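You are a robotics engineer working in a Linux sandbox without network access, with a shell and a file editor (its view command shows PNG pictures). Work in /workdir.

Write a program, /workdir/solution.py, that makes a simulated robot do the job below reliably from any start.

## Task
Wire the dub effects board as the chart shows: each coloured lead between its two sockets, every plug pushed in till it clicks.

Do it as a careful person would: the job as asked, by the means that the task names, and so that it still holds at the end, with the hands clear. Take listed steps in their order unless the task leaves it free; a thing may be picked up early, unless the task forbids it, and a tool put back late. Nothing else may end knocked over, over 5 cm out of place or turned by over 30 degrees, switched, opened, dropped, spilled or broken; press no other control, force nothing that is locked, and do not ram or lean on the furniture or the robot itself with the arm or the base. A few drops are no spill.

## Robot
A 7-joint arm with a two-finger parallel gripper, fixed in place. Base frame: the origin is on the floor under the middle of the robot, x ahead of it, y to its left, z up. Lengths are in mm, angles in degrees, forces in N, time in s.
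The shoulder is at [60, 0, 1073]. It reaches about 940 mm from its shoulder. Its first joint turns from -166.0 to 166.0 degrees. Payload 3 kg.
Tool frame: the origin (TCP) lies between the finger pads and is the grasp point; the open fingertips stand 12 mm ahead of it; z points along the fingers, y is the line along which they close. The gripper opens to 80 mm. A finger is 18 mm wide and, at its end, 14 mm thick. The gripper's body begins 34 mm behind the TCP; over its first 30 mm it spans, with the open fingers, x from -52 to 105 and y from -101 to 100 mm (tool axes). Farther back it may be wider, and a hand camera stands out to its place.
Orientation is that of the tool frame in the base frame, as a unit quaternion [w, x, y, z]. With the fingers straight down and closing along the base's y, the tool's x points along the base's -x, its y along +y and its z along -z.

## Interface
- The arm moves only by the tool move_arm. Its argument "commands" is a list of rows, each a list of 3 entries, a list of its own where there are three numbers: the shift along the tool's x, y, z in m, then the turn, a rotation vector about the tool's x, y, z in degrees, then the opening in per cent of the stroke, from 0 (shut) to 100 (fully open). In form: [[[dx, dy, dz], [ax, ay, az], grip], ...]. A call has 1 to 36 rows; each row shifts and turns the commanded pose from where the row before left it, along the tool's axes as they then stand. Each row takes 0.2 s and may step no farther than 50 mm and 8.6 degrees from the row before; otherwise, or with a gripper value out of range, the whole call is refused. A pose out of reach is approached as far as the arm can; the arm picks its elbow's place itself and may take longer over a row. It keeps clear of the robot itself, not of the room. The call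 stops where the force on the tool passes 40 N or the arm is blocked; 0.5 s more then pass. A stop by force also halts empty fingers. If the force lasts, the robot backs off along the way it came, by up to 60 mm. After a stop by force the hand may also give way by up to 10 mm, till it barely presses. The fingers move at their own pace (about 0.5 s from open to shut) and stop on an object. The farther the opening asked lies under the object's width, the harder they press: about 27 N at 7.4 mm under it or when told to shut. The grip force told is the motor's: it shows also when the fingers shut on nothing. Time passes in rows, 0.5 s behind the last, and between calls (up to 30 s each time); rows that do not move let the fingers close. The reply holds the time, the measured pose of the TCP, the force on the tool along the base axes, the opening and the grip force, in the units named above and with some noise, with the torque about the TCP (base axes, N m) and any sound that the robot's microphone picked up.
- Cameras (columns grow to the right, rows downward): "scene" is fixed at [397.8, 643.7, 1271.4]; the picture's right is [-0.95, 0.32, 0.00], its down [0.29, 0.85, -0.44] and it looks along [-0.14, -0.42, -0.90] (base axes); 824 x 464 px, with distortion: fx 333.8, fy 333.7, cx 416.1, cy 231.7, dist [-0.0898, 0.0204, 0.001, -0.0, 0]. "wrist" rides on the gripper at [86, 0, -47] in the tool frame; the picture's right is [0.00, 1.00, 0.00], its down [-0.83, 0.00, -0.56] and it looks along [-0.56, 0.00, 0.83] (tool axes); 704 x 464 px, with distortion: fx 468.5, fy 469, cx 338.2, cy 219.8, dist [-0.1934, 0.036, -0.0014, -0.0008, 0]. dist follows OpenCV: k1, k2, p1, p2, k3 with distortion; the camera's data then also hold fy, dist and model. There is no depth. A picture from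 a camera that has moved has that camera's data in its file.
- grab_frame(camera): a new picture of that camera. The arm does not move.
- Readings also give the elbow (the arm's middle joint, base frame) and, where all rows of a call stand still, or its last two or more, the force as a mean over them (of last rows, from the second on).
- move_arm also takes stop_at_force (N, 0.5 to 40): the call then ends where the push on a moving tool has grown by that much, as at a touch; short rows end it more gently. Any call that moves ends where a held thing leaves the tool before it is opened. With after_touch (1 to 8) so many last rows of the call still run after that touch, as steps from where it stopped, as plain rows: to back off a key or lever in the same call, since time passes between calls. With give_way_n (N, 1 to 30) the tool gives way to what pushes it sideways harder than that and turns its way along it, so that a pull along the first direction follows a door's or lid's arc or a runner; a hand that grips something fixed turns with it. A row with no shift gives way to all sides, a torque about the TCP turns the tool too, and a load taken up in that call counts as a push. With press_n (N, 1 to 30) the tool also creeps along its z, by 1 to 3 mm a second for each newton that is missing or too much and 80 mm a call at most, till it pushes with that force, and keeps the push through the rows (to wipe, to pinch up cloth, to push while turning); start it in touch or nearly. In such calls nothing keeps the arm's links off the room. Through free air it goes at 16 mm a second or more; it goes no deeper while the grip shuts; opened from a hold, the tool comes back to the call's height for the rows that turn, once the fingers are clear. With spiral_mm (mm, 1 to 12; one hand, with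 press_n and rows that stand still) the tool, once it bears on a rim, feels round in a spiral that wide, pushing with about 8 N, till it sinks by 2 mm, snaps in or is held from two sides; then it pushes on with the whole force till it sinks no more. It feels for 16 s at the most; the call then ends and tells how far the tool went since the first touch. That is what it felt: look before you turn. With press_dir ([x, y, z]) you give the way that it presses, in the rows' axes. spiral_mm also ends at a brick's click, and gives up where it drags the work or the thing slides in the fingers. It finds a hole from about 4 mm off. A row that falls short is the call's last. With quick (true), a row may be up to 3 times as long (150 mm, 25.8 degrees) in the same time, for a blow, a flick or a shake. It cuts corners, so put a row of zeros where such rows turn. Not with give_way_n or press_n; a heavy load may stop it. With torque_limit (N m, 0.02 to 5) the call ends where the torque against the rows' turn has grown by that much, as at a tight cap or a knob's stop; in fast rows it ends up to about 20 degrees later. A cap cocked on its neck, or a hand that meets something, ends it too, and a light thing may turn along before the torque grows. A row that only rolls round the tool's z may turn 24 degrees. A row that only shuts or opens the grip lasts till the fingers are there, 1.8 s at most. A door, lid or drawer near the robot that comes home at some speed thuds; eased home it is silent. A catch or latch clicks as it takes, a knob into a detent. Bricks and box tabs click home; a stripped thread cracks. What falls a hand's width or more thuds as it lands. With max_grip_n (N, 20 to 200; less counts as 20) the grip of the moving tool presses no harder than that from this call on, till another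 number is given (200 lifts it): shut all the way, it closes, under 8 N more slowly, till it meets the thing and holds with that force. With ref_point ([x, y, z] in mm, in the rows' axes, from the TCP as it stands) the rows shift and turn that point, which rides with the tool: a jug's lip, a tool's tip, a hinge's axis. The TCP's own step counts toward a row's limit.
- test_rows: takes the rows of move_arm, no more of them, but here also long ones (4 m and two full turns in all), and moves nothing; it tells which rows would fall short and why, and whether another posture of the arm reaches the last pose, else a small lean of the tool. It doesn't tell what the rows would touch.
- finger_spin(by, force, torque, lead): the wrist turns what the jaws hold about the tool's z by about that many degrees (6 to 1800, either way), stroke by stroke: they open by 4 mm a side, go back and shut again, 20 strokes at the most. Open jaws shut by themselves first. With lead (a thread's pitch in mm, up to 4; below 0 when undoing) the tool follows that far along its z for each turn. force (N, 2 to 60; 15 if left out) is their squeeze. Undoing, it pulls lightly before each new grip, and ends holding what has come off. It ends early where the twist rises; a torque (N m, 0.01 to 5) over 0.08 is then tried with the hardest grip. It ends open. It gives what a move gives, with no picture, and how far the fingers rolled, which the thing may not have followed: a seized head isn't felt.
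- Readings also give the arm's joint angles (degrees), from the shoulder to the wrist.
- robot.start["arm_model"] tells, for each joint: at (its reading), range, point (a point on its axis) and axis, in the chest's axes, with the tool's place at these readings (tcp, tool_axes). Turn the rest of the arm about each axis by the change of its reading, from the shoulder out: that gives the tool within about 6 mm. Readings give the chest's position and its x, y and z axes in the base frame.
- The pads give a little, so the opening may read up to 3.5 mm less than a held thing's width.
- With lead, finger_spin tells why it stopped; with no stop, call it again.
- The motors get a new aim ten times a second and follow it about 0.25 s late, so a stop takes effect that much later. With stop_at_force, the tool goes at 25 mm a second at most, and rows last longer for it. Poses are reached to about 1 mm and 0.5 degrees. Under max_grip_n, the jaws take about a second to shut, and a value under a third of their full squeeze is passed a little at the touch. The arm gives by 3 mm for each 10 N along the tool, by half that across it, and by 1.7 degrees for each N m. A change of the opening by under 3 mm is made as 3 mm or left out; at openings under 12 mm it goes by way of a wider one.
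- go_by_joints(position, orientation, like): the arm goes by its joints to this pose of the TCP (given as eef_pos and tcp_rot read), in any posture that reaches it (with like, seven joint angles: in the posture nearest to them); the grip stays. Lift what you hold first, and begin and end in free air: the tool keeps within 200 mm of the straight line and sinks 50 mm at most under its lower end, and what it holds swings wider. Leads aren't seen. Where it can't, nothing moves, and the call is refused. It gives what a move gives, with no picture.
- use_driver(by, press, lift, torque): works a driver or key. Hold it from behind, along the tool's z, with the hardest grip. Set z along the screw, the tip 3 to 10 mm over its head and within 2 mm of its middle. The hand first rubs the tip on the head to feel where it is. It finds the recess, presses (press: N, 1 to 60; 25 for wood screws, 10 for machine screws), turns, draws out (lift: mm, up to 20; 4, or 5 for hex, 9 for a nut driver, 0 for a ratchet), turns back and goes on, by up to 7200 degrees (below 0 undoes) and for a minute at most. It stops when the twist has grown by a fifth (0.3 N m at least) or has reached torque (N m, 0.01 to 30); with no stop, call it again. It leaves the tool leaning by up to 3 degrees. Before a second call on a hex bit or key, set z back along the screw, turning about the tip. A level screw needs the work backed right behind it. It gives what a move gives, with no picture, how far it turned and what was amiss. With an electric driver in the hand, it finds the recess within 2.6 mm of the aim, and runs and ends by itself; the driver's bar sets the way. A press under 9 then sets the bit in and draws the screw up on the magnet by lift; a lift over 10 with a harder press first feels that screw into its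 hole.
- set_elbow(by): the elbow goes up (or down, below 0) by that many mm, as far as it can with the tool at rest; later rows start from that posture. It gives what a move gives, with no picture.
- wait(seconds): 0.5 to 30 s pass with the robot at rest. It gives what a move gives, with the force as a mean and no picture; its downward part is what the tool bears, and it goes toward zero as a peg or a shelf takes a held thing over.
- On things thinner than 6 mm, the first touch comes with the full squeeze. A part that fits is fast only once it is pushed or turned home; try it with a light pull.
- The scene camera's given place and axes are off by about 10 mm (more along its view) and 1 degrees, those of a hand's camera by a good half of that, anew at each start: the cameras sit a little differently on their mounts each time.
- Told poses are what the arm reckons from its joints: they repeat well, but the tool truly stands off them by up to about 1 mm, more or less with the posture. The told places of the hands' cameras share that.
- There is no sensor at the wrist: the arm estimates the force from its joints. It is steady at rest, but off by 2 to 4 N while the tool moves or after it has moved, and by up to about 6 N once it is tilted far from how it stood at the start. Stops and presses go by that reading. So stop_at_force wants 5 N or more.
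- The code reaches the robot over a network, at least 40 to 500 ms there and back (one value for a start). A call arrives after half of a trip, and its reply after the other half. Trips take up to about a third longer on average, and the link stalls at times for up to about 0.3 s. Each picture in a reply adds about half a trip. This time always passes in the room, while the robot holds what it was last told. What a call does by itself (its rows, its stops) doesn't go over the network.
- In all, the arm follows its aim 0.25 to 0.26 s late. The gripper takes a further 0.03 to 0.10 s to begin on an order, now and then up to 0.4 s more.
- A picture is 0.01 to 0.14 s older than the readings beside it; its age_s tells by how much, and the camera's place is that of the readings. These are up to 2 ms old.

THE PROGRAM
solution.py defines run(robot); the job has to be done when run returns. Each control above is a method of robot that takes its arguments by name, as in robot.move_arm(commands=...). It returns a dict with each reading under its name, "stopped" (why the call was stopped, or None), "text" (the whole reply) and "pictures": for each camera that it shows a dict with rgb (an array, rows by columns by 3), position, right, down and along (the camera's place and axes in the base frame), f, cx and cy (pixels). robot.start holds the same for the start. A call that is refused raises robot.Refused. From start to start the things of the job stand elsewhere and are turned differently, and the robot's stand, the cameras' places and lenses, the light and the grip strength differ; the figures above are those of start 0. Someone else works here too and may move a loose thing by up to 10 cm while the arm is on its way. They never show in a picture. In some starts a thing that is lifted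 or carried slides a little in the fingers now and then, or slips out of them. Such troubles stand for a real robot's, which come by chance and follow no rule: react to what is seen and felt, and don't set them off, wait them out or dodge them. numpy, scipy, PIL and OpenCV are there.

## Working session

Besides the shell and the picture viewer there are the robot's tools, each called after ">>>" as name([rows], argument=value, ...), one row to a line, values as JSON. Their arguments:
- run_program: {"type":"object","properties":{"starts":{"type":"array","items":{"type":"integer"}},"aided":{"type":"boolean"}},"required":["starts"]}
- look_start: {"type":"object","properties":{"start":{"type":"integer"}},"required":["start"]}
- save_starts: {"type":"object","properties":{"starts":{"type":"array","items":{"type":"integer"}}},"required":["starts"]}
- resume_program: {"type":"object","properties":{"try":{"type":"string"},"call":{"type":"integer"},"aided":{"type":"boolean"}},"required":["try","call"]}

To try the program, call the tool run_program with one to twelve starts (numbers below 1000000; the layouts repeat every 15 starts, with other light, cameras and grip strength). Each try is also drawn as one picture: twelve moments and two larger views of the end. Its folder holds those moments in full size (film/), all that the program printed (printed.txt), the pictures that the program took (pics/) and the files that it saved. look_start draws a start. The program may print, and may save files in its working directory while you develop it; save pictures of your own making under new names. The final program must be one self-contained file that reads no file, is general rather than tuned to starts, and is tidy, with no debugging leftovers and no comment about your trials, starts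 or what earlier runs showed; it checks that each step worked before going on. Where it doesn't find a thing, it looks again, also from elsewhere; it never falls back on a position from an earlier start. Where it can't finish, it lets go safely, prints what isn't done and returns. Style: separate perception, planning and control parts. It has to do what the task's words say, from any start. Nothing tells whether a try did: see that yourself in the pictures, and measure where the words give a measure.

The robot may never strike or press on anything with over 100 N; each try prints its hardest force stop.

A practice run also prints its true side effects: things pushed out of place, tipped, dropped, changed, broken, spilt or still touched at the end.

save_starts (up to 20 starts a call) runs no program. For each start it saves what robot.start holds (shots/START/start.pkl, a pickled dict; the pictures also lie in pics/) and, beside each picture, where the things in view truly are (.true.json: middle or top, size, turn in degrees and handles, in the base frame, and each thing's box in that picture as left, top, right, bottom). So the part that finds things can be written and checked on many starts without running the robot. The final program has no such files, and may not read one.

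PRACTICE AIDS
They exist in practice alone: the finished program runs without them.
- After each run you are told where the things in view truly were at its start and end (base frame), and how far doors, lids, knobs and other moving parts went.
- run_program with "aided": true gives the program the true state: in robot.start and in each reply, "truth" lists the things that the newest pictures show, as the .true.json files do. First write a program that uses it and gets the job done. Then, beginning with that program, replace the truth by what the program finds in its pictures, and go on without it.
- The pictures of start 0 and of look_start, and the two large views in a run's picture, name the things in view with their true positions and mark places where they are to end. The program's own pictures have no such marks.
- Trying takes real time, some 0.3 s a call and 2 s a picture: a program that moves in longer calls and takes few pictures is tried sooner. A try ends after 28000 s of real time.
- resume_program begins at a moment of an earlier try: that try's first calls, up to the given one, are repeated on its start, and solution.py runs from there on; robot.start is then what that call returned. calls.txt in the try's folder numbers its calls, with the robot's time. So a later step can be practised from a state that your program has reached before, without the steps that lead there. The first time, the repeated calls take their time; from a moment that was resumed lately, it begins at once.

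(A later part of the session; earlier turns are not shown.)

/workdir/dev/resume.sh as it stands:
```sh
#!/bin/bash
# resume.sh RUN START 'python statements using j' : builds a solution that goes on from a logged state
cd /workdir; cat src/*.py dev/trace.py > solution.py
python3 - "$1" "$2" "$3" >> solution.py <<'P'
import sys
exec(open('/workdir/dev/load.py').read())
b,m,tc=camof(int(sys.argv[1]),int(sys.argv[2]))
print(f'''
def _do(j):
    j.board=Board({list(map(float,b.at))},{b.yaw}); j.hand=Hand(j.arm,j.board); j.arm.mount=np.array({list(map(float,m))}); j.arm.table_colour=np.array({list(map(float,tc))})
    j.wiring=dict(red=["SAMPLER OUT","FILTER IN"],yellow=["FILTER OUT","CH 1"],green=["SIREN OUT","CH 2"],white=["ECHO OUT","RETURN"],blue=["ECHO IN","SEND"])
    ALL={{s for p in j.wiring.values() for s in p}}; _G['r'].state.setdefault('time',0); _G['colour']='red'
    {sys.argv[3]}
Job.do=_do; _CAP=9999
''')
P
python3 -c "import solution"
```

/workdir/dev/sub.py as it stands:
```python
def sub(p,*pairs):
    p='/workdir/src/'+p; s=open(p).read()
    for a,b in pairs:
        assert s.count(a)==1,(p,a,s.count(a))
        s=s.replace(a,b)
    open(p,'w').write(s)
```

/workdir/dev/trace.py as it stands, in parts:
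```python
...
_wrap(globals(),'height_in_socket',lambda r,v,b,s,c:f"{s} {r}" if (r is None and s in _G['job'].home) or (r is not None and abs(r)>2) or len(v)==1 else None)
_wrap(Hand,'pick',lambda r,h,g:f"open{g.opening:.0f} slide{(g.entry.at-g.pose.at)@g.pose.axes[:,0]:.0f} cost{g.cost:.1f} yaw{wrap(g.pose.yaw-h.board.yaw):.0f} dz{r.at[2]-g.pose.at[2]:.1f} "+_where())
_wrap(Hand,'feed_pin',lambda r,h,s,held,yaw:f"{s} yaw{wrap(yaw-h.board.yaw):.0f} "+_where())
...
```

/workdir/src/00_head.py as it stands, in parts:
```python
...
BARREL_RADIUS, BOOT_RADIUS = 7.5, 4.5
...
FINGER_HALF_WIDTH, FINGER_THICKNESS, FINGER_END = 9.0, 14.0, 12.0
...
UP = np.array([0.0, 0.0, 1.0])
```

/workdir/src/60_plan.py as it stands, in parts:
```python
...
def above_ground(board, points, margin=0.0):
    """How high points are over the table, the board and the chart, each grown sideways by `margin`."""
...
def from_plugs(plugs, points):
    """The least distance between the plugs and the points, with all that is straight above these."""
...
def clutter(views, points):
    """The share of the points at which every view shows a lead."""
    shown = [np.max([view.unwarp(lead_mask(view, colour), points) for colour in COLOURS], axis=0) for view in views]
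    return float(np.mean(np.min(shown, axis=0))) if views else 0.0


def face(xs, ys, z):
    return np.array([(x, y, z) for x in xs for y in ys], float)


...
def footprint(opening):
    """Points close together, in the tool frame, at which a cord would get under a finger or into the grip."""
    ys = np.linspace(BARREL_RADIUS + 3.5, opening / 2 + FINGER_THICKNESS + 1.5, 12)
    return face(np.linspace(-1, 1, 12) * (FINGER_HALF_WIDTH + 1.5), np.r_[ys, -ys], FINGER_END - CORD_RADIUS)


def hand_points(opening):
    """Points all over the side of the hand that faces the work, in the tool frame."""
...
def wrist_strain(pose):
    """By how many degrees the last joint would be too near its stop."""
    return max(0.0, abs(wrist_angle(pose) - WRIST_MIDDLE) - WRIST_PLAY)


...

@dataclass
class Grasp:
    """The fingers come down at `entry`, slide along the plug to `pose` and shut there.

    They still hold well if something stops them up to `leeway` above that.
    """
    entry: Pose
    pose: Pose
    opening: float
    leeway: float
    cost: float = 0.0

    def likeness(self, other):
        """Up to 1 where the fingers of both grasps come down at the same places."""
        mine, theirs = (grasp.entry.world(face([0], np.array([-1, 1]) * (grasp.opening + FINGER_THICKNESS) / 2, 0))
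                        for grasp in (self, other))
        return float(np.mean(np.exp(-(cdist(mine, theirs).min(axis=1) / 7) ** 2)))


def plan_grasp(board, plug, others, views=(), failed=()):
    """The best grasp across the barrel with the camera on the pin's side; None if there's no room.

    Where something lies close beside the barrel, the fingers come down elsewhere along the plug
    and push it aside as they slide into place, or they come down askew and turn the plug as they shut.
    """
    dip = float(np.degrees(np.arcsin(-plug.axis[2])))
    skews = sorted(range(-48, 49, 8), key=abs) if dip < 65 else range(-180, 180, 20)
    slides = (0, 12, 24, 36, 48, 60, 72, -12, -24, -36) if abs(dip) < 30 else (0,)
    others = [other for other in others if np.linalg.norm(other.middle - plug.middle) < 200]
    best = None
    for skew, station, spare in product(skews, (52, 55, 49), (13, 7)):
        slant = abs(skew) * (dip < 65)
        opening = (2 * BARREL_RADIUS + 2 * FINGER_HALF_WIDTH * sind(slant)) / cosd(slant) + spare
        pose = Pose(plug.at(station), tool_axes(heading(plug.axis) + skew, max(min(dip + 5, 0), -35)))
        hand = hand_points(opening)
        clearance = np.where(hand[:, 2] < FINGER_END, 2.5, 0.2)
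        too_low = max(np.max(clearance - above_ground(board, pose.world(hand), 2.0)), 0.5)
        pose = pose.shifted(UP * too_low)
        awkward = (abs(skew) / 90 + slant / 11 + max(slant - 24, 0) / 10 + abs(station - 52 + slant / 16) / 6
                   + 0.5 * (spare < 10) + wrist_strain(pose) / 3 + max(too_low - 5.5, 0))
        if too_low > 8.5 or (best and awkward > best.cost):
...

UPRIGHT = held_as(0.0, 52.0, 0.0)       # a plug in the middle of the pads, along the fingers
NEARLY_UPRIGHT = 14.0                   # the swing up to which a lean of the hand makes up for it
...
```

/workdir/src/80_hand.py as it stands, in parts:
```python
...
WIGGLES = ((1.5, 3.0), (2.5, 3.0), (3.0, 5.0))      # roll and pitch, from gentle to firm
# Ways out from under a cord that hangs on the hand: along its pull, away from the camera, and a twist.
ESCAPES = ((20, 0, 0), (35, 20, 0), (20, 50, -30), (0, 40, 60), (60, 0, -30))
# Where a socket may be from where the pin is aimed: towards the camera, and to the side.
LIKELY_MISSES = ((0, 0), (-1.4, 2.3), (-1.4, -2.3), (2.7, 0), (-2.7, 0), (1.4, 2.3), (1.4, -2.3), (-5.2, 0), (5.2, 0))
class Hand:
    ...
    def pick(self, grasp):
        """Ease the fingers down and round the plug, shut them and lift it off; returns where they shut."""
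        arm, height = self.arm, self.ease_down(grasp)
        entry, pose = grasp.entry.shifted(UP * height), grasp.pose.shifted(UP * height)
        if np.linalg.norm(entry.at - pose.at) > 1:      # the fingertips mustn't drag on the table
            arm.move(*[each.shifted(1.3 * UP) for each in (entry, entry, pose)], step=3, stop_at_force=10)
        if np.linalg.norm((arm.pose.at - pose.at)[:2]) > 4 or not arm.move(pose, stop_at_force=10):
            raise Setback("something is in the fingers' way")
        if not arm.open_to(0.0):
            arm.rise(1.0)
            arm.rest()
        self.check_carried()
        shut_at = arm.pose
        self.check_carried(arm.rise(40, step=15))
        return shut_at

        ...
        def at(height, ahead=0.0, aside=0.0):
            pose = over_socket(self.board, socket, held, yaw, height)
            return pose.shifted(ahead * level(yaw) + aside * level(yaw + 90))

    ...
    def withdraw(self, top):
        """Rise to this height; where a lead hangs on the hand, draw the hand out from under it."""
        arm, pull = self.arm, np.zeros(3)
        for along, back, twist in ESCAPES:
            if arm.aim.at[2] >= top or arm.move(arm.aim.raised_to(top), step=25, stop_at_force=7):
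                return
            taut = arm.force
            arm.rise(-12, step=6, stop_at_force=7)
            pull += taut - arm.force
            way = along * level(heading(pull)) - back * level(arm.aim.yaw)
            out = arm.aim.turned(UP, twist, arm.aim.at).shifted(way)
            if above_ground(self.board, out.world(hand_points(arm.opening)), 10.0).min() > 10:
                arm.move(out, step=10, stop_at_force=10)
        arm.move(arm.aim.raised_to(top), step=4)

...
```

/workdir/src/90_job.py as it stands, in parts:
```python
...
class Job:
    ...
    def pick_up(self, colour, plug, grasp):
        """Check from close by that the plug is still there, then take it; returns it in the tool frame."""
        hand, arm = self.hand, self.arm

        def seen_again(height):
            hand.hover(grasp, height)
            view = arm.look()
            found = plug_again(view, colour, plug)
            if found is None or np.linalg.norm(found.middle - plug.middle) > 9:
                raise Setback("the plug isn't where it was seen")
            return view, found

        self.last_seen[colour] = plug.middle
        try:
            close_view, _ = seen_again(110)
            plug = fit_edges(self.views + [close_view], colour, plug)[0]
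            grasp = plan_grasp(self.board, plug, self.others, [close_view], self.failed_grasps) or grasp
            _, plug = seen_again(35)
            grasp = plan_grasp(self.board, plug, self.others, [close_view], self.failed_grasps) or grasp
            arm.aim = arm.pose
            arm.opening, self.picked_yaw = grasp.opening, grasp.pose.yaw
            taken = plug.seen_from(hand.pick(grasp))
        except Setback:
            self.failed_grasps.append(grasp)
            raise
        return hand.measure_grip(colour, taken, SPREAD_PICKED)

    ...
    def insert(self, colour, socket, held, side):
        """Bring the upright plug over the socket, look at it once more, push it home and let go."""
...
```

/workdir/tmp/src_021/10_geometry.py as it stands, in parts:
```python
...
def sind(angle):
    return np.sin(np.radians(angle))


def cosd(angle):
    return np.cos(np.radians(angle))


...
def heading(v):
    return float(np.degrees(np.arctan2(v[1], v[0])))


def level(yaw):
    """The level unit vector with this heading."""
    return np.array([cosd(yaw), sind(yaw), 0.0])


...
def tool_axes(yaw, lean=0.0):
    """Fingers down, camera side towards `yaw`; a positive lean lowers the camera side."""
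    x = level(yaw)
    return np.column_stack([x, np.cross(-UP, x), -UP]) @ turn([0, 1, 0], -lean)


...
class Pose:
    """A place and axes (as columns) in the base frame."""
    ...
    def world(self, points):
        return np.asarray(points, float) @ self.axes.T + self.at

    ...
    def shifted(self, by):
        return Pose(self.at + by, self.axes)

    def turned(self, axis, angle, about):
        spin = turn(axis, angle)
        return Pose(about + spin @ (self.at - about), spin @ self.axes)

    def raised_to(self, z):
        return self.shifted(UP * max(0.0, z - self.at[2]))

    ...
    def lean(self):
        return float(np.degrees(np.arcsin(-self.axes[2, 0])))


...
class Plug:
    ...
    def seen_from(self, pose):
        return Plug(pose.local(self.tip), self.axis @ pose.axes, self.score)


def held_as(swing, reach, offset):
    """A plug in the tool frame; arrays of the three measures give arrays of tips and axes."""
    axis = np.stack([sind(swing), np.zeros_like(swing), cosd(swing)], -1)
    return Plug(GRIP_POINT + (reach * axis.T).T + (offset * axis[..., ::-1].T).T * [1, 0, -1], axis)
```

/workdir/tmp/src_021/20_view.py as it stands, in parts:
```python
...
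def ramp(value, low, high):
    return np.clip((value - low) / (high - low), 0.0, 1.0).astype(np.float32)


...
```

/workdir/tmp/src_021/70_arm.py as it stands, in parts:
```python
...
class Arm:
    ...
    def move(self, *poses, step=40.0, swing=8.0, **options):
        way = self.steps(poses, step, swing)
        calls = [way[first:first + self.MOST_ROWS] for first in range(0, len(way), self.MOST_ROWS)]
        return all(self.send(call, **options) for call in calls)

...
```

```bash
cd /workdir && python3 - <<'P'
import sys; sys.path.insert(0,'dev')
from sub import sub
s=open('src/60_plan.py').read()
a=s.index('@dataclass\nclass Grasp:'); b=s.index('UPRIGHT = held_as(')
new='''@dataclass
class Grasp:
    """The fingers come down at `entry`, go across to `pose`, moving the plug by `shove`, and shut there.

    They still hold well if something stops them up to `leeway` above that.
    """
    entry: Pose
    pose: Pose
    shove: np.ndarray
    opening: float
    leeway: float
    cost: float = 0.0

    def likeness(self, other):
        """Up to 1 where the fingers of both grasps come down at the same places."""
        mine, theirs = (grasp.entry.world(face([0], np.array([-1, 1]) * (grasp.opening + FINGER_THICKNESS) / 2, 0))
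                        for grasp in (self, other))
        return float(np.mean(np.exp(-(cdist(mine, theirs).min(axis=1) / 7) ** 2)))


def lift_needed(board, hand, *poses):
    """By how much the hand must be raised to clear the ground on its way through these poses."""
    way = np.linspace(poses[0].world(hand), poses[-1].world(hand), 2 * len(poses) - 1)
    return max(np.max(np.where(hand[:, 2] < FINGER_END, 2.5, 0.2) - above_ground(board, way, 2.0)), 0.5)


def plan_grasp(board, plug, others, views=(), failed=()):
    """The best grasp across the barrel with the camera on the pin's side; None if there's no room.

    Where something lies close beside the barrel, the fingers come down askew and turn the plug as
    they shut, or elsewhere along it and push the thing aside, or higher and shove the plug clear.
    """
    dip = float(np.degrees(np.arcsin(-plug.axis[2])))
    skews = sorted(range(-48, 49, 8), key=abs) if dip < 65 else range(-180, 180, 20)
    slides, shoves = ((0, 12, 24, 36, 48, 60, 72, -12, -24, -36), (0, -12, 12, -24, 24)) if abs(dip) < 30 else ([0], [0])
    others = [other for other in others if np.linalg.norm(other.middle - plug.middle) < 200]
    best = None
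    for shove, skew, station, spare in product(shoves, skews, (52, 55, 49), (13, 7)):
        slant = abs(skew) * (dip < 65)
        opening = (2 * BARREL_RADIUS + 2 * FINGER_HALF_WIDTH * sind(slant)) / cosd(slant) + spare
        over = Pose(plug.at(station), tool_axes(heading(plug.axis) + skew, max(min(dip + 5, 0), -35)))
        pose = over.shifted(shove * over.axes[:, 1])
        awkward = (abs(skew) / 90 + slant / 11 + max(slant - 24, 0) / 10 + abs(station - 52 + slant / 16) / 6
                   + 0.5 * (spare < 10) + 2 * (shove != 0) + abs(shove) / 12 + wrist_strain(pose) / 3)
        if best and awkward > best.cost:
            continue
        hand = hand_points(opening)
        lift = lift_needed(board, hand, pose)
        if lift > 8.5:
            continue
        body_room = from_plugs(others, pose.world(hand[hand[:, 2] < -25]) + UP * lift)
        for slide in [0] if shove else slides:
            entry = over.shifted(slide * level(heading(plug.axis)))
            entry_lift = lift_needed(board, hand, entry, pose)
            grasp = Grasp(entry.shifted(UP * entry_lift), pose.shifted(UP * lift), pose.at - over.at,
                          opening, max(7 - entry_lift, 3.0))
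            room = min(body_room, from_plugs(others, grasp.entry.world(hand)))
            if room < -0.5 or entry_lift > (15.5 if shove else lift + 0.1):
                continue
            cords = clutter(views, grasp.entry.world(footprint(opening)))
            grasp.cost = (awkward + max(lift - 5.5, 0) + (slide != 0) + abs(slide) / 25 + 1.5 * max(3 - room, 0)
                          + 4 * ramp(cords, 0.005, 0.05) + 12 * cords + 4 * sum(map(grasp.likeness, failed)))
            if best is None or grasp.cost < best.cost:
                best = grasp
    return best


'''
open('src/60_plan.py','w').write(s[:a]+new+s[b:])
sub('80_hand.py',
('''            arm.move(*[each.shifted(1.3 * UP) for each in (entry, entry, pose)], step=3, stop_at_force=10)
''','''            across = [each.raised_to(entry.at[2] + 1.3) for each in (entry, entry, pose)]
            arm.move(*across, step=3, stop_at_force=10)
'''),
('''or not arm.move(pose, stop_at_force=10):''','''or not arm.move(pose, step=4, stop_at_force=10):'''),
('ESCAPES = ((20, 0, 0), (35, 20, 0), (20, 50, -30), (0, 40, 60), (60, 0, -30))','ESCAPES = ((10, 50, 0), (20, 40, -30), (35, 0, 0), (0, 40, 60), (60, 0, -30))'))
sub('90_job.py',("plug.seen_from(hand.pick(grasp))","plug.seen_from(hand.pick(grasp).shifted(-grasp.shove))"))
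P
sed -i "s/slide{(g.entry.at-g.pose.at)@g.pose.axes\[:,0\]:.0f}/slide{(g.entry.at-g.pose.at)@g.pose.axes[:,0]:.0f} shove{np.linalg.norm(g.shove):.0f}/" dev/trace.py
python3 tmp/t50.py "[(21,s,c,['SAMPLER OUT','FILTER IN','CH 2']) for s,c in ((109,381),(109,424),(109,467),(109,510),(109,553),(110,466),(110,516),(110,571),(108,101),(108,712))]+[(21,106,272,['ECHO OUT','ECHO IN','SEND'])]"; awk 'length>120{print FILENAME":"FNR": "length}' src/*.py
```

```text
109 381 [-216.94   19.32  -28.79] h -117 dip 16 -> (np.float32(4.0), -8, 31, array([-226.75,   26.23,  -27.8 ]), array([-216.94,   19.32,  -17.8 ])) 0.15
109 424 [-210.18   16.    -30.66] h -119 dip 9 -> (np.float32(5.4), -8, 25, array([-229.44,   30.32,  -27.8 ]), array([-210.18,   16.  ,  -17.5 ])) 0.15
109 467 [-217.7    21.94  -30.66] h -122 dip 4 -> (np.float32(3.9), -8, 31, array([-226.94,   29.6 ,  -27.8 ]), array([-217.7 ,   21.94,  -17.8 ])) 0.12
109 510 [-213.43   15.94  -30.51] h -115 dip 3 -> (np.float32(4.7), -8, 25, array([-224.76,   19.77,  -27.8 ]), array([-214.7 ,   13.22,  -17.5 ])) 0.11
109 553 [-212.55    5.12  -31.43] h -112 dip 1 -> (np.float32(5.2), -8, 31, array([-234.45,   14.37,  -27.8 ]), array([-213.68,    2.34,  -17.5 ])) 0.14
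110 466 [-209.93   74.93  -31.15] h -121 dip 1 -> (np.float32(4.0), 0, 28, array([-230.56,   87.19,  -27.8 ]), array([-209.93,   74.93,  -17.8 ])) 0.14
110 516 [-210.62   70.31  -29.48] h -123 dip 3 -> (np.float32(4.0), 0, 28, array([-230.81,   83.29,  -27.8 ]), array([-210.62,   70.31,  -17.8 ])) 0.12
110 571 [-210.13  -18.42  -30.62] h -107 dip 5 -> (np.float32(16.7), -48, 49, array([-221.02,    0.55,  -27.8 ]), array([-211.02,  -21.27,  -17.8 ])) 0.18
108 101 [-203.1    -4.5   -28.56] h -96 dip 7 -> None 0.15
108 712 [-203.82   33.28  -27.26] h -106 dip 12 -> (np.float32(13.5), 24, 31, array([-227.61,   30.12,  -23.5 ]), array([-203.82,   33.28,  -17.8 ])) 0.18
106 272 [272.89 149.38 -32.15] h 87 dip 0 -> None 0.14
src/60_plan.py:128: 121
```

```bash
cd /workdir && python3 - <<'P'
import sys; sys.path.insert(0,'dev')
from sub import sub
sub('60_plan.py',('''    slides, shoves = ((0, 12, 24, 36, 48, 60, 72, -12, -24, -36), (0, -12, 12, -24, 24)) if abs(dip) < 30 else ([0], [0])
''','''    slides = (0, 12, 24, 36, 48, 60, 72, -12, -24, -36) if abs(dip) < 30 else (0,)
    shoves = (0, -12, 12, -24, 24) if abs(dip) < 30 else (0,)
'''),("for slide in [0] if shove else slides:","for slide in (0,) if shove else slides:"))
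P
sed -n 176,182p runs/021_start108/calls.txt | cut -c1-150; sed -n 418,424p runs/021_start109/calls.txt | cut -c1-150; dev/resume.sh 21 108 'j.home={"SAMPLER OUT"}; j.last_seen["red"]=j.board.point(-254,38,-33); j.wire("red"); j.inspect()'
```

```text
176 329.4 s grab_frame
177 331.6 s move_arm
178 331.7 s grab_frame
179 340.7 s move_arm
180 344.0 s move_arm
181 344.1 s grab_frame
182 347.4 s move_arm
418 702.5 s move_arm
419 702.6 s grab_frame
420 707.8 s move_arm
421 712.2 s move_arm
422 712.3 s grab_frame
423 715.5 s move_arm
424 715.6 s grab_frame
```

>>> resume_program(try="021_start108", call=179, aided=true)

```text
start 108: the program ran to its end; ended at 551 s after 110 calls; force stops 0; side effects: none; picture: runs/022_start108/film.png
truly, at the start (base frame, mm): green patch lead middle [121.0, 745.0, 733.0]; green plug middle [64.0, 643.0, 737.0], turned -19.0 degrees; green plug middle [102.0, 630.0, 737.0], turned -19.0 degrees; white patch lead middle [242.0, 632.0, 733.0]; white plug middle [146.0, 565.0, 737.0], turned -45.0 degrees; white plug middle [174.0, 537.0, 737.0], turned -45.0 degrees; red patch lead middle [375.0, 609.0, 733.0]; red plug middle [276.0, 546.0, 737.0], turned -47.0 degrees; red plug middle [303.0, 516.0, 737.0], turned -47.0 degrees; blue patch lead middle [716.0, 232.0, 733.0]; blue plug middle [619.0, 165.0, 737.0], turned -45.0 degrees; blue plug middle [647.0, 137.0, 737.0], turned -45.0 degrees; yellow patch lead middle [746.0, 49.0, 733.0]; yellow plug middle [629.0, 36.0, 737.0], turned -74.0 degrees; yellow plug middle [640.0, -2.0, 737.0], turned -74.0 degrees
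truly, at the end (base frame, mm): green patch lead middle [121.0, 745.0, 733.0]; green plug middle [64.0, 643.0, 737.0], turned -19.0 degrees; green plug middle [102.0, 630.0, 737.0], turned -19.0 degrees; white patch lead middle [244.0, 630.0, 733.0]; white plug middle [146.0, 565.0, 738.0], turned -45.0 degrees; white plug middle [177.0, 534.0, 738.0], turned -47.0 degrees; red patch lead middle [367.0, 376.0, 844.0]; red plug middle [356.0, 410.0, 779.0], turned 60.0 degrees; red plug middle [393.0, 374.0, 779.0], turned 119.0 degrees; blue patch lead middle [716.0, 232.0, 733.0]; blue plug middle [619.0, 165.0, 737.0], turned -45.0 degrees; blue plug middle [647.0, 137.0, 737.0], turned -45.0 degrees; yellow patch lead middle [746.0, 49.0, 733.0]; yellow plug middle [629.0, 36.0, 737.0], turned -74.0 degrees; yellow plug middle [640.0, -2.0, 737.0], turned -74.0 degrees
red lead: something is in the fingers' way; going on from there
red lead: something is in the fingers' way; going on from there
red lead: something is in the fingers' way; going on from there
Not done: the yellow, green, white, blue lead
```

```bash
cd /workdir && cut -c1-200 runs/022_start108/notes.txt; dev/resume.sh 21 109 'j.home=ALL-{"SIREN OUT","FILTER OUT","CH 1"}; j.last_seen["green"]=j.board.point(-290,0,-33); j.wire("green"); j.inspect()'
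```

```text
[4] look_round red (-254,38,-33) ['(-245,30,-32)h-161d-4s1.00'] T:(-118,-1,9)t0 (-244,30,-32)t90
[6] plug_again (-245,30,-32)h-162d-4s1.00 T:(-118,-1,9)t0 (-244,30,-32)t90
[8] plug_again (-245,34,-32)h-162d-0s0.85 T:(-119,0,9)t1 (-246,33,-31)t83
[10]    ! move_arm stopped in row 8: the force on the tool changed by as much as was aske  t360 at(-232,38,-20) F(0,-1,4) gap27.8 q(65,37,0,120,0,23,91)
[14] SETBACK pick_up/pick something is in the fingers' way t363 at(-232,38,-24) F(0,0,15) gap27.7 q(65,37,0,120,1,22,91)
[15] recover t373 at(-231,37,210) F(-2,-1,0) gap27.7 q(65,10,0,120,0,50,92)
[19] look_round red (-239,32,-33) ['(-249,40,-32)h-164d-5s0.99'] T:(-118,-1,9)t1 (-248,41,-32)t90
[21] plug_again (-248,40,-32)h-167d-5s1.00 T:(-118,-1,9)t1 (-248,41,-32)t90
[23] plug_again (-246,43,-32)h-167d-5s0.81 T:(-119,0,9)t1 (-247,43,-32)t85
[25]    ! move_arm stopped in row 10: the force on the tool changed by as much as was ask  t391 at(-233,46,-22) F(-2,-1,3) gap27.7 q(65,38,0,118,1,24,96)
[27] SETBACK pick_up/pick something is in the fingers' way t393 at(-233,46,-23) F(-2,-5,14) gap27.4 q(65,38,0,118,1,23,96)
[28] recover t403 at(-234,45,210) F(0,1,0) gap27.7 q(65,11,0,118,0,51,96)
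[32] look_round red (-242,42,-33) ['(-256,48,-33)h179d-1s0.91'] T:(-118,-1,9)t1 (-256,48,-32)t90
[34] plug_again (-255,48,-33)h178d-1s1.00 T:(-118,-1,9)t1 (-256,48,-32)t90
[36] plug_again (-254,51,-32)h179d-2s0.93 T:(-118,-1,9)t1 (-254,50,-32)t85
[38]    ! move_arm stopped in row 8: the force on the tool changed by as much as was aske  t423 at(-244,51,-22) F(0,-3,4) gap30.2 q(66,39,-1,116,1,25,103)
[40] SETBACK pick_up/pick something is in the fingers' way t425 at(-243,51,-23) F(-1,-3,14) gap30.1 q(66,39,-1,116,1,24,103)
[41] recover t435 at(-242,48,209) F(-1,2,-2) gap30.4 q(66,12,0,117,0,51,104)
[45] look_round red (-249,48,-33) ['(-262,34,-32)h164d8s0.99'] T:(-118,-1,9)t1 (-262,33,-31)t81
[47] plug_again (-262,34,-32)h164d8s1.00 T:(-118,-1,9)t1 (-262,33,-31)t81
[49] plug_again (-261,34,-32)h164d9s0.97 T:(-118,-1,9)t0 (-262,33,-31)t81
[54] pick open34 slide0 shove0 cost4.2 yaw-180 dz0.7 t458 at(-252,31,13) F(0,1,-1) gap13.6 q(77,33,-9,121,11,27,104)
[57] held_plug sw83 reach47.6 grip(0.2,4.4) tip[47.4  1.3 10.5] sc1.06 n2 T:sw81 reach48.8 grip(0.6,1.9) tip[48.8 -0.2  9.7]
[59] held_plug sw84 reach48.0 grip(0.2,3.7) tip[48.   0.7  9.1] sc1.12 n3 T:sw81 reach48.7 grip(0.7,1.7) tip[48.7 -0.3  9.5]
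[64] swing_upright t483 at(-203,-35,54) F(2,-1,-2) gap13.9 q(38,24,31,130,-44,47,-32)
[67] held_plug sw9 reach47.3 grip(-5.0,6.5) tip[ 2.3  0.2 53.2] sc1.40 n2 T:sw8 reach46.3 grip(-2.2,6.0) tip[ 4.2  0.2 51.8]
[68]    ! move_arm stopped in row 3: the force on the tool changed by as much as was aske  t489 at(-198,-37,110) F(2,-1,-5) gap13.9 q(34,16,34,131,-36,51,-39)
[70]    ! move_arm stopped in row 3: the force on the tool changed by as much as was aske  t492 at(-207,-35,97) F(3,-3,-4) gap13.9 q(36,19,34,130,-38,52,-37)
[71]    ! move_arm stopped in row 2: the force on the tool changed by as much as was aske  t494 at(-201,-36,114) F(4,-1,-4) gap13.9 q(35,16,35,130,-35,53,-39)
[74]    ! move_arm stopped in row 2: the force on the tool changed by as much as was aske  t498 at(-218,-36,119) F(1,-2,-4) gap13.9 q(37,20,33,123,-24,62,-17)
[81] held_plug sw9 reach47.5 grip(-5.0,6.5) tip[ 2.8 -0.5 53.4] sc1.28 n2 T:sw9 reach45.4 grip(-2.6,6.1) tip[ 4.6  0.  50.9]
[86]    ! move_arm stopped in row 6: the force on the tool changed by as much as was aske  t518 at(-61,-1,51) F(-1,0,0) gap13.9 q(16,22,28,137,-1,24,-91)
[88] feed_pin FILTER IN yaw0 t520 at(-61,0,43) F(-1,2,0) gap13.9 q(17,23,27,137,-2,23,-91)
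[95]    ! move_arm  snap t526 at(-62,0,22) F(-1,-1,14) gap13.9 q(19,26,25,136,-4,20,-89)
[98] push_home FILTER IN True t529 at(-62,0,22) F(3,4,4) gap13.9 q(19,26,25,136,-4,20,-89)
[102] height_in_socket FILTER IN 1.0
[102] wire red ======== t540 at(-63,-2,209) F(0,0,0) gap23.9 q(11,-1,35,135,14,47,-99)
[109] inspect 2 {} [] (-489,-42,-33) (-453,-24,-33) (-376,-39,-32) (-332,-39,-32) (-118,-1,9) (-66,0,9) (241,12,-33) (281,12,-33) (339,-73,-33) (374,-92,-33)
[110] END t551 at(-56,-57,256) F(-3,1,0) gap79.6 q(5,-24,44,146,12,46,45) cpu21
```

>>> resume_program(try="021_start109", call=420, aided=true)

```text
start 109: the program ran to its end; ended at 848 s after 83 calls; force stops 0; side effects: none; picture: runs/023_start109/film.png
truly, at the start (base frame, mm): green patch lead middle [231.0, 803.0, 733.0]; green plug middle [116.0, 781.0, 737.0], turned -69.0 degrees; green plug middle [130.0, 744.0, 737.0], turned -69.0 degrees; white patch lead middle [202.0, 690.0, 733.0]; white plug middle [94.0, 646.0, 737.0], turned -58.0 degrees; white plug middle [115.0, 612.0, 737.0], turned -58.0 degrees; red patch lead middle [310.0, 653.0, 733.0]; red plug middle [208.0, 595.0, 737.0], turned -51.0 degrees; red plug middle [233.0, 564.0, 737.0], turned -52.0 degrees; blue patch lead middle [656.0, 334.0, 733.0]; blue plug middle [566.0, 258.0, 737.0], turned -40.0 degrees; blue plug middle [596.0, 232.0, 737.0], turned -40.0 degrees; yellow patch lead middle [733.0, 254.0, 733.0]; yellow plug middle [642.0, 180.0, 737.0], turned -41.0 degrees; yellow plug middle [672.0, 154.0, 737.0], turned -41.0 degrees; patch chart middle [696.0, 617.0, 863.0], turned -47.0 degrees
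truly, at the end (base frame, mm): green patch lead middle [391.0, 469.0, 854.0]; green plug middle [451.0, 386.0, 779.0], turned 1.0 degrees; green plug middle [421.0, 529.0, 779.0], turned 30.0 degrees; white patch lead middle [575.0, 354.0, 818.0]; white plug middle [540.0, 410.0, 779.0], turned 90.0 degrees; white plug middle [516.0, 321.0, 779.0], turned -150.0 degrees; red patch lead middle [373.0, 538.0, 838.0]; red plug middle [321.0, 516.0, 779.0], turned 30.0 degrees; red plug middle [358.0, 480.0, 779.0], turned 180.0 degrees; blue patch lead middle [543.0, 395.0, 815.0]; blue plug middle [488.0, 349.0, 779.0], turned -149.0 degrees; blue plug middle [500.0, 450.0, 779.0], turned -91.0 degrees; yellow patch lead middle [733.0, 254.0, 733.0]; yellow plug middle [642.0, 180.0, 738.0], turned -40.0 degrees; yellow plug middle [672.0, 154.0, 737.0], turned -41.0 degrees
green lead: something is in the fingers' way; going on from there
Not done: the yellow lead
```

```bash
cd /workdir && cut -c1-200 runs/023_start109/notes.txt; grep "pick_up/pick " runs/023_start109/moves.txt | cut -c1-170; dev/resume.sh 21 110 'j.home={"SAMPLER OUT","FILTER IN","ECHO IN","ECHO OUT","SEND","RETURN"}; _G["colour"]="green"; j.arm.opening=0.0; j.arm.settle(); h=j.hand.measure_grip("green",held_as(5.,52.3,-6.4),SPREAD_SWUNG); j.anchor_lead("green",h,-1,0); j.wire("green"); j.inspect()'
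```

```text
[4] look_round green (-290,0,-33) ['(-216,4,-31)h-116d1s1.00'] T:(-216,4,-33)t86 (-57,78,8)t0
[6] plug_again (-216,5,-31)h-118d1s1.00 T:(-216,4,-33)t86 (-57,78,8)t0
[8] plug_again (-216,4,-31)h-118d2s1.00 T:(-216,4,-33)t86 (-57,78,8)t0
[12]    ! move_arm stopped in row 3: the force on the tool changed by as much as was aske  t731 at(-230,30,-14) F(0,-1,2) gap24.4 q(70,45,2,101,-3,34,65)
[12] SETBACK pick_up/pick something is in the fingers' way t731 at(-230,30,-14) F(0,-1,2) gap24.4 q(70,45,2,101,-3,34,65)
[13] recover t740 at(-229,29,210) F(-1,0,0) gap24.4 q(69,22,4,102,-2,56,65)
[17] look_round green (-213,10,-31) ['(-224,9,-32)h-117d3s1.00'] T:(-224,8,-33)t86 (-57,78,8)t0
[19] plug_again (-224,9,-32)h-117d3s1.00 T:(-224,8,-33)t86 (-57,78,8)t0
[21] plug_again (-224,9,-31)h-117d2s0.99 T:(-224,8,-33)t86 (-57,78,8)t0
[27] pick open31 slide-0 shove12 cost5.1 yaw-125 dz-0.2 t762 at(-230,24,12) F(1,0,0) gap13.3 q(69,41,3,104,-3,35,64)
[30] held_plug sw85 reach49.0 grip(0.2,3.3) tip[49.   0.   7.9] sc1.18 n2 T:sw86 reach50.9 grip(0.1,4.4) tip[50.9 -0.1  8.1]
[35] swing_upright t782 at(-203,-36,54) F(0,0,0) gap14.1 q(54,34,24,110,-38,55,-33)
[38] held_plug sw7 reach48.9 grip(-4.9,6.3) tip[ 1.2  0.1 54.8] sc1.21 n2 T:sw8 reach50.2 grip(-6.3,6.6) tip[ 0.9  0.6 56.3]
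[43] held_plug sw9 reach48.5 grip(-5.2,6.5) tip[ 2.6  0.5 54.4] sc1.41 n2 T:sw8 reach50.9 grip(-6.5,6.6) tip[ 0.7  0.8 57. ]
[48]    ! move_arm stopped in row 5: the force on the tool changed by as much as was aske  t803 at(72,1,53) F(0,0,2) gap14.1 q(16,27,26,126,-4,30,-92)
[53]    ! move_arm stopped in row 6: the force on the tool changed by as much as was aske  t808 at(70,3,55) F(0,-1,2) gap14.1 q(16,27,26,126,-4,30,-92)
[58]    ! move_arm stopped in row 7: the force on the tool changed by as much as was aske  t814 at(71,-1,52) F(0,0,-1) gap14.1 q(16,27,26,127,-5,29,-91)
[60] feed_pin SIREN OUT yaw0 t815 at(71,0,45) F(0,-1,2) gap14.1 q(17,28,25,126,-5,29,-91)
[68]    ! move_arm  snap t824 at(73,-1,25) F(-1,-2,16) gap14.1 q(17,31,24,126,-7,26,-90)
[71] push_home SIREN OUT True t826 at(73,-1,24) F(4,3,4) gap14.1 q(17,31,24,126,-7,25,-90)
[75] height_in_socket SIREN OUT 1.0
[75] wire green ======== t837 at(73,-3,209) F(0,0,0) gap24.1 q(9,8,33,125,6,50,-96)
[82] inspect 8 {} [] (66,-1,8) (-57,78,8) (112,79,8) (158,-1,8) (-118,-2,8) (-66,-1,8) (118,-1,8) (55,79,8) (347,-10,-33) (386,-7,-34)
[83] END t848 at(-57,-57,254) F(0,-1,0) gap79.5 q(37,-6,23,134,-9,48,72) cpu11
[9] pick_up/pick move_arm 2 t725 aim[-230.9   28.7    6.1] at[-210.3   14.7    7.9] F[-0.3 -0.   0.9] gap24.4 q(69,39,2,108,-2,32,64)  
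[10] pick_up/pick move_arm 10 t727 aim[-210.1   15.9    7.5] at[-210.7   15.2  -17. ] F[ 0.  -0.3  2. ] gap24.4 q(69,43,2,107,-3,31,65)  
[11] pick_up/pick move_arm 10 t730 aim[-210.1   15.9  -17.5] at[-229.4   29.3  -13.8] F[ 1.6 -1.6  3. ] gap24.8 q(70,45,2,102,-3,34,65)  
[12] pick_up/pick move_arm 3 t731 aim[-229.4   30.1  -15. ] at[-229.8   29.9  -13.7] F[ 0.6 -0.5  2.3] gap24.4 q(70,45,2,101,-3,34,65)  stopped in row 3: the force on the
[22] pick_up/pick move_arm 1 t754 aim[-228.9   24.6    7.1] at[-219.3   17.6    7.5] F[0.2 0.9 1.3] gap30.7 q(69,40,2,106,-3,34,64)  
[23] pick_up/pick move_arm 10 t756 aim[-219.4   17.8    7.2] at[-220.    17.3  -18.1] F[0.8 0.6 0.4] gap30.7 q(69,44,2,105,-3,32,64)  
[24] pick_up/pick move_arm 7 t758 aim[-219.4   17.8  -17.8] at[-229.4   23.8  -16.3] F[ 0.9 -1.   0.5] gap30.7 q(70,45,2,102,-3,33,64)  
[25] pick_up/pick move_arm 3 t759 aim[-229.2   24.8  -15.8] at[-229.8   24.5  -27.8] F[0.8 0.1 1.5] gap30.7 q(70,46,2,102,-3,32,64)  
[26] pick_up/pick move_arm 1 t760 aim[-229.2   24.8  -27.1] at[-229.7   24.4  -28. ] F[ 0.6 -0.1  1.5] gap13.3 q(70,46,2,102,-3,32,64)  
[27] pick_up/pick move_arm 3 t762 aim[-229.2   24.8  -27.1] at[-229.6   23.9   12. ] F[ 0.8  0.3 -0.4] gap13.3 q(69,41,3,104,-3,35,64)  
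```

>>> resume_program(try="021_start110", call=402, aided=true)

```text
start 110: the program ran to its end; ended at 832 s after 122 calls; force stops 0; side effects: none; picture: runs/024_start110/film.png
truly, at the start (base frame, mm): green patch lead middle [250.0, 745.0, 733.0]; green plug middle [134.0, 725.0, 737.0], turned -70.0 degrees; green plug middle [148.0, 688.0, 737.0], turned -70.0 degrees; white patch lead middle [191.0, 599.0, 733.0]; white plug middle [94.0, 533.0, 737.0], turned -46.0 degrees; white plug middle [121.0, 504.0, 737.0], turned -46.0 degrees; red patch lead middle [306.0, 509.0, 733.0]; red plug middle [202.0, 457.0, 737.0], turned -56.0 degrees; red plug middle [225.0, 424.0, 737.0], turned -56.0 degrees; blue patch lead middle [637.0, 169.0, 733.0]; blue plug middle [530.0, 121.0, 737.0], turned -56.0 degrees; blue plug middle [553.0, 88.0, 737.0], turned -56.0 degrees; yellow patch lead middle [717.0, 137.0, 733.0]; yellow plug middle [661.0, 34.0, 737.0], turned -18.0 degrees; yellow plug middle [699.0, 21.0, 737.0], turned -18.0 degrees
truly, at the end (base frame, mm): green patch lead middle [428.0, 364.0, 862.0]; green plug middle [486.0, 280.0, 779.0], turned 1.0 degrees; green plug middle [457.0, 423.0, 779.0], turned 61.0 degrees; white patch lead middle [611.0, 253.0, 826.0]; white plug middle [575.0, 304.0, 779.0], turned 90.0 degrees; white plug middle [551.0, 215.0, 779.0], turned -148.0 degrees; red patch lead middle [287.0, 395.0, 810.0]; red plug middle [238.0, 468.0, 738.0], turned 16.0 degrees; red plug middle [393.0, 374.0, 780.0], turned 103.0 degrees; blue patch lead middle [575.0, 284.0, 806.0]; blue plug middle [536.0, 344.0, 779.0], turned 88.0 degrees; blue plug middle [523.0, 244.0, 779.0],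 turned -149.0 degrees; yellow patch lead middle [717.0, 137.0, 733.0]; yellow plug middle [661.0, 33.0, 738.0], turned -19.0 degrees; yellow plug middle [699.0, 21.0, 737.0], turned -18.0 degrees
Not done: the red, yellow lead
```

```bash
cd /workdir && cut -c1-200 runs/024_start110/notes.txt; head -20 runs/024_start110/moves.txt | cut -c1-170
```

```text
[3]    ! move_arm stopped in row 1: the force on the tool changed by as much as was aske  t636 at(-204,-35,70) F(2,-1,-3) gap14.0 q(56,19,12,132,-32,43,-41)
[5]    ! move_arm stopped in row 4: the force on the tool changed by as much as was aske  t639 at(-226,-34,56) F(3,-2,-3) gap14.0 q(58,22,13,129,-33,43,-38)
[6]    ! move_arm stopped in row 1: the force on the tool changed by as much as was aske  t640 at(-224,-33,60) F(3,-3,-4) gap14.0 q(57,21,13,129,-32,43,-39)
[8]    ! move_arm stopped in row 4: the force on the tool changed by as much as was aske  t643 at(-235,-30,45) F(2,-1,-2) gap14.0 q(58,25,13,125,-26,46,-28)
[9]    ! move_arm stopped in row 1: the force on the tool changed by as much as was aske  t644 at(-233,-29,51) F(4,-3,-4) gap14.0 q(57,24,14,125,-25,46,-30)
[12]    ! move_arm stopped in row 2: the force on the tool changed by as much as was aske  t650 at(-204,-16,73) F(1,-3,-2) gap14.0 q(54,21,13,126,-26,48,-32)
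[14]    ! move_arm stopped in row 8: the force on the tool changed by as much as was aske  t653 at(-230,-9,57) F(2,-3,-2) gap14.0 q(52,22,16,130,-44,34,-60)
[15]    ! move_arm stopped in row 2: the force on the tool changed by as much as was aske  t654 at(-229,-9,62) F(2,-4,-4) gap14.0 q(51,22,16,130,-42,34,-60)
[17]    ! move_arm stopped in row 6: the force on the tool changed by as much as was aske  t658 at(-192,2,55) F(-1,-1,2) gap14.0 q(51,23,14,128,-37,39,-48)
[19] held_plug sw2 reach52.1 grip(-6.6,5.9) tip[-4.9 -0.1 58. ] sc1.31 n2 T:sw1 reach51.5 grip(-4.9,5.8) tip[-4.2  0.3 57.3]
[20]    ! move_arm stopped in row 1: the force on the tool changed by as much as was aske  t663 at(-190,2,86) F(2,-2,-5) gap14.0 q(48,19,16,129,-33,40,-52)
[22]    ! move_arm stopped in row 5: the force on the tool changed by as much as was aske  t666 at(-223,-1,72) F(2,-4,-4) gap14.0 q(51,22,17,126,-34,41,-48)
[23]    ! move_arm stopped in row 1: the force on the tool changed by as much as was aske  t668 at(-222,-2,74) F(3,-4,-4) gap14.0 q(51,22,17,127,-33,41,-48)
[25]    ! move_arm stopped in row 4: the force on the tool changed by as much as was aske  t670 at(-234,-4,60) F(2,-1,-2) gap14.0 q(53,25,16,123,-28,45,-33)
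[26]    ! move_arm stopped in row 1: the force on the tool changed by as much as was aske  t671 at(-233,-4,65) F(4,-2,-3) gap14.0 q(52,24,17,124,-27,45,-34)
[29]    ! move_arm stopped in row 2: the force on the tool changed by as much as was aske  t677 at(-202,6,84) F(1,-1,-2) gap14.0 q(50,22,16,124,-27,46,-37)
[31]    ! move_arm stopped in row 7: the force on the tool changed by as much as was aske  t680 at(-223,10,69) F(1,-3,-1) gap14.0 q(47,23,20,127,-39,35,-62)
[32]    ! move_arm stopped in row 1: the force on the tool changed by as much as was aske  t681 at(-222,10,75) F(1,-4,-3) gap14.0 q(46,22,20,128,-38,35,-63)
[35]    ! move_arm  pop t689 at(-166,17,144) F(1,-2,-3) gap14.0 q(43,13,19,127,-24,48,-50)
[36]    ! move_arm  thud t693 at(-299,23,346) F(1,-1,-1) gap14.0 q(46,6,27,106,-4,70,-62)
[38] lay_out t700 at(-61,83,146) F(-1,0,2) gap14.0 q(32,18,16,120,-10,43,-82)
[45] held_plug sw3 reach52.4 grip(-6.7,6.0) tip[-4.2  0.  58.3] sc1.42 n2 T:sw2 reach51.5 grip(-4.8,5.8) tip[-3.5  0.6 57.3]
[50] feed_pin CH 2 yaw0 t718 at(-50,80,47) F(-1,-1,3) gap14.0 q(32,29,14,120,-7,31,-86)
[57]    ! move_arm  snap t723 at(-51,80,28) F(0,-1,12) gap14.0 q(32,32,13,120,-8,29,-85)
[60] push_home CH 2 True t726 at(-51,80,27) F(3,1,8) gap14.0 q(32,32,13,120,-8,28,-85)
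[64] height_in_socket CH 2 0.5
[68] look_round green (-290,24,345) ['(-246,11,-32)h-127d3s0.99'] T:(-247,12,-32)t88 (-57,79,9)t1
[70] plug_again (-246,11,-32)h-126d3s1.00 T:(-247,12,-32)t88 (-57,79,9)t1
[72] plug_again (-246,11,-32)h-127d5s0.95 T:(-247,12,-32)t88 (-57,79,9)t1
[77] pick open28 slide0 shove0 cost0.0 yaw-127 dz0.4 t758 at(-239,21,13) F(0,0,-1) gap13.8 q(54,31,11,124,-14,26,68)
[80] held_plug sw85 reach51.6 grip(0.2,3.5) tip[51.6  0.1  8. ] sc1.31 n2 T:sw87 reach52.0 grip(0.1,4.0) tip[52.   0.3  6.4]
[85] swing_upright t779 at(-205,-35,57) F(0,-2,0) gap14.0 q(31,25,37,130,-47,49,-31)
[88] held_plug sw4 reach51.7 grip(-4.8,6.1) tip[-0.9 -0.3 57.6] sc1.31 n2 T:sw3 reach52.6 grip(-5.0,6.0) tip[-2.  -0.6 58.5]
[93] held_plug sw4 reach51.6 grip(-4.9,6.1) tip[-0.9 -0.2 57.6] sc1.46 n2 T:sw4 reach51.8 grip(-5.0,6.1) tip[-1.1  0.5 57.7]
[98] feed_pin SIREN OUT yaw0 t800 at(71,0,47) F(1,-1,6) gap14.0 q(0,24,29,133,-16,27,-93)
[105]    ! move_arm  snap t805 at(71,0,28) F(-1,1,14) gap14.0 q(2,27,27,133,-18,25,-92)
[108] push_home SIREN OUT True t808 at(71,-1,28) F(4,3,5) gap14.0 q(2,27,27,133,-18,24,-92)
[112] height_in_socket SIREN OUT 0.5
[112] wire green ======== t818 at(71,-2,211) F(0,0,-1) gap24.2 q(-7,1,39,132,5,49,-106)
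[121] height_in_socket SAMPLER OUT None
[121] inspect 7 {} [] (65,-1,9) (-56,80,9) (111,79,9) (157,-1,9) (-243,-43,-32) (-67,0,10) (55,80,9) (117,0,9) (363,-52,-32) (399,-34,-33)
[122] END t832 at(-56,-57,256) F(0,1,0) gap79.6 q(-7,-31,56,146,23,48,36) cpu13
[1]  move_arm 1 t635 aim[-204.3  -35.    58.6] at[-204.5  -35.1   58.4] F[ 1.1 -1.2 -1.3] gap14.0 q(57,20,11,131,-34,42,-39)  
[3] measure_grip/withdraw move_arm 1 t636 aim[-204.5  -35.1   58.4] at[-203.8  -34.6   70.2] F[ 2.1  0.3 -3.3] gap14.0 q(56,19,12,132,-32,43,-41)  stopped in row 1: the f
[4] measure_grip/withdraw move_arm 2 t637 aim[-203.8  -34.6   70.2] at[-204.3  -35.3   59.1] F[ 0.4 -0.4  1.7] gap14.0 q(57,20,12,131,-35,43,-39)  
[5] measure_grip/withdraw move_arm 5 t639 aim[-203.8  -34.6   58.2] at[-226.   -33.5   56. ] F[ 3.3  0.8 -3.1] gap14.0 q(58,22,13,129,-33,43,-38)  stopped in row 4: the f
[6] measure_grip/withdraw move_arm 2 t640 aim[-226.   -33.5   56. ] at[-223.8  -32.8   60.3] F[ 4.6  0.1 -3.7] gap14.0 q(57,21,13,129,-32,43,-39)  stopped in row 1: the f
[7] measure_grip/withdraw move_arm 2 t642 aim[-223.8  -32.8   60.3] at[-226.9  -33.2   49.6] F[ 1.5 -0.4  0.4] gap14.0 q(58,23,12,128,-35,43,-36)  
[8] measure_grip/withdraw move_arm 4 t643 aim[-223.8  -32.8   48.3] at[-234.6  -30.3   45.3] F[ 2.6  0.6 -1.7] gap14.0 q(58,25,13,125,-26,46,-28)  stopped in row 4: the f
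[9] measure_grip/withdraw move_arm 2 t644 aim[-234.6  -30.3   45.3] at[-233.   -29.5   51. ] F[ 4.6  0.8 -4.1] gap14.0 q(57,24,14,125,-25,46,-30)  stopped in row 1: the f
[10] measure_grip/withdraw move_arm 2 t645 aim[-233.   -29.5   51. ] at[-235.6  -30.2   40.6] F[ 2.8 -1.3  1. ] gap14.0 q(58,26,13,125,-28,46,-27)  
[11] measure_grip/withdraw move_arm 4 t647 aim[-233.   -29.5   39. ] at[-203.5  -15.3   41.1] F[-0.4 -1.6  0.3] gap14.0 q(55,26,12,125,-28,45,-30)  
[12] measure_grip/withdraw move_arm 2 t650 aim[-201.4  -14.6   39. ] at[-203.9  -15.9   72.6] F[ 2.8 -0.9 -1.5] gap14.0 q(54,21,13,126,-26,48,-32)  stopped in row 2: the 
[13] measure_grip/withdraw move_arm 2 t651 aim[-203.9  -15.9   72.6] at[-204.7  -16.    61.5] F[ 1.7 -1.   1.9] gap14.0 q(55,23,13,125,-27,47,-31)  
[14] measure_grip/withdraw move_arm 8 t653 aim[-203.9  -15.9   60.6] at[-229.9   -8.7   57.1] F[ 3.5 -1.3 -2.1] gap14.0 q(52,22,16,130,-44,34,-60)  stopped in row 8: the 
[15] measure_grip/withdraw move_arm 2 t654 aim[-229.9   -8.7   57.1] at[-229.2   -9.    62. ] F[ 3.8 -1.4 -3.6] gap14.0 q(51,22,16,130,-42,34,-60)  stopped in row 2: the 
[16] measure_grip/withdraw move_arm 2 t655 aim[-229.2   -9.    62. ] at[-230.8   -8.3   52.4] F[ 1.3 -0.6  2.2] gap14.0 q(52,23,16,129,-45,34,-58)  
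[17] measure_grip/withdraw move_arm 6 t658 aim[-229.2   -9.    50. ] at[-191.6    2.    55.3] F[ 0.4 -1.3  2.2] gap14.0 q(51,23,14,128,-37,39,-48)  stopped in row 6: the 
[18] measure_grip/withdraw move_arm 8 t660 aim[-191.6    2.    55.3] at[-190.8    1.8   81.9] F[ 2.3 -0.7 -6.1] gap14.0 q(49,20,16,129,-34,40,-51)  
[20] lay_out/withdraw move_arm 3 t663 aim[-191.6    2.    83.4] at[-189.8    1.5   85.7] F[ 2.9  0.6 -4.7] gap14.0 q(48,19,16,129,-33,40,-52)  stopped in row 1: the force
[21] lay_out/withdraw move_arm 2 t664 aim[-189.8    1.5   85.7] at[-192.     2.8   75.7] F[0.1 0.1 1.2] gap14.0 q(50,21,15,128,-35,41,-50)  
[22] lay_out/withdraw move_arm 5 t666 aim[-189.8    1.5   73.7] at[-223.1   -0.7   71.9] F[ 4.2 -0.9 -4.5] gap14.0 q(51,22,17,126,-34,41,-48)  stopped in row 5: the force
```

```bash
cd /workdir && python3 - <<'P'
import sys; sys.path.insert(0,'dev')
from sub import sub
sub('60_plan.py',("cdist(mine, theirs).min(axis=1) / 7)","cdist(mine, theirs).min(axis=1) / 12)"))
sub('80_hand.py',
('''        if np.linalg.norm(entry.at - pose.at) > 1:      # the fingertips mustn't drag on the table
            across = [each.raised_to(entry.at[2] + 1.3) for each in (entry, entry, pose)]
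            arm.move(*across, step=3, stop_at_force=10)
''','''        if np.linalg.norm(entry.at - pose.at) > 1:
            # The fingertips mustn't drag on the table, nor ride up on a barrel that they shove.
            z = entry.at[2] + (-0.7 if grasp.shove.any() else 1.3)
            across = [each.shifted(UP * (z - each.at[2])) for each in (entry, entry, pose)]
            arm.move(*across, step=3, stop_at_force=10)
'''),
('''# Ways out from under a cord that hangs on the hand: along its pull, away from the camera, and a twist.
ESCAPES = ((10, 50, 0), (20, 40, -30), (35, 0, 0), (0, 40, 60), (60, 0, -30))
''','''# Ways out from under a cord that hangs on the hand: along its pull, away from the camera, a twist, a lean.
ESCAPES = ((0, 55, 0, 30), (10, 40, -30, 40), (35, 0, 0, 20), (0, 40, 60, 30), (60, 0, -30, 0))
'''),
("for along, back, twist in ESCAPES:","for along, back, twist, lean in ESCAPES:"),
("out = arm.aim.turned(UP, twist, arm.aim.at).shifted(way)","out = Pose(arm.aim.at + way, tool_axes(arm.aim.yaw + twist, lean))"),
("arm.move(out, step=10, stop_at_force=10)","arm.move(out, step=10, swing=6, stop_at_force=10)"))
P
dev/resume.sh 21 110 'j.home={"SAMPLER OUT","FILTER IN","ECHO IN","ECHO OUT","SEND","RETURN"}; _G["colour"]="green"; j.arm.opening=0.0; j.arm.settle(); h=j.hand.measure_grip("green",held_as(5.,52.3,-6.4),SPREAD_SWUNG); j.hand.withdraw(j.hand.z(140)); j.arm.look(); j.arm.look("scene")'
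```

```text
(no output)
```

>>> resume_program(try="021_start110", call=402, aided=true)

```text
start 110: the program ran to its end; ended at 650 s after 12 calls; force stops 1, the hardest at 48 N; side effects: fx red lead is still touched; picture: runs/025_start110/film.png
truly, at the start (base frame, mm): green patch lead middle [250.0, 745.0, 733.0]; green plug middle [134.0, 725.0, 737.0], turned -70.0 degrees; green plug middle [148.0, 688.0, 737.0], turned -70.0 degrees; white patch lead middle [191.0, 599.0, 733.0]; white plug middle [94.0, 533.0, 737.0], turned -46.0 degrees; white plug middle [121.0, 504.0, 737.0], turned -46.0 degrees; red patch lead middle [306.0, 509.0, 733.0]; red plug middle [202.0, 457.0, 737.0], turned -56.0 degrees; red plug middle [225.0, 424.0, 737.0], turned -56.0 degrees; blue patch lead middle [637.0, 169.0, 733.0]; blue plug middle [530.0, 121.0, 737.0], turned -56.0 degrees; blue plug middle [553.0, 88.0, 737.0], turned -56.0 degrees; yellow patch lead middle [717.0, 137.0, 733.0]; yellow plug middle [661.0, 34.0, 737.0], turned -18.0 degrees; yellow plug middle [699.0, 21.0, 737.0], turned -18.0 degrees
truly, at the end (base frame, mm): green patch lead middle [223.0, 579.0, 741.0]; green plug middle [97.0, 612.0, 738.0], turned -93.0 degrees; green plug middle [224.0, 464.0, 738.0], turned 40.0 degrees; white patch lead middle [611.0, 253.0, 826.0]; white plug middle [575.0, 304.0, 779.0], turned 90.0 degrees; blue patch lead middle [575.0, 284.0, 806.0]; blue plug middle [536.0, 344.0, 779.0], turned 89.0 degrees; yellow patch lead middle [717.0, 137.0, 733.0]; yellow plug middle [661.0, 33.0, 738.0], turned -19.0 degrees; yellow plug middle [699.0, 21.0, 737.0], turned -18.0 degrees
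Not done: the yellow, green lead
```

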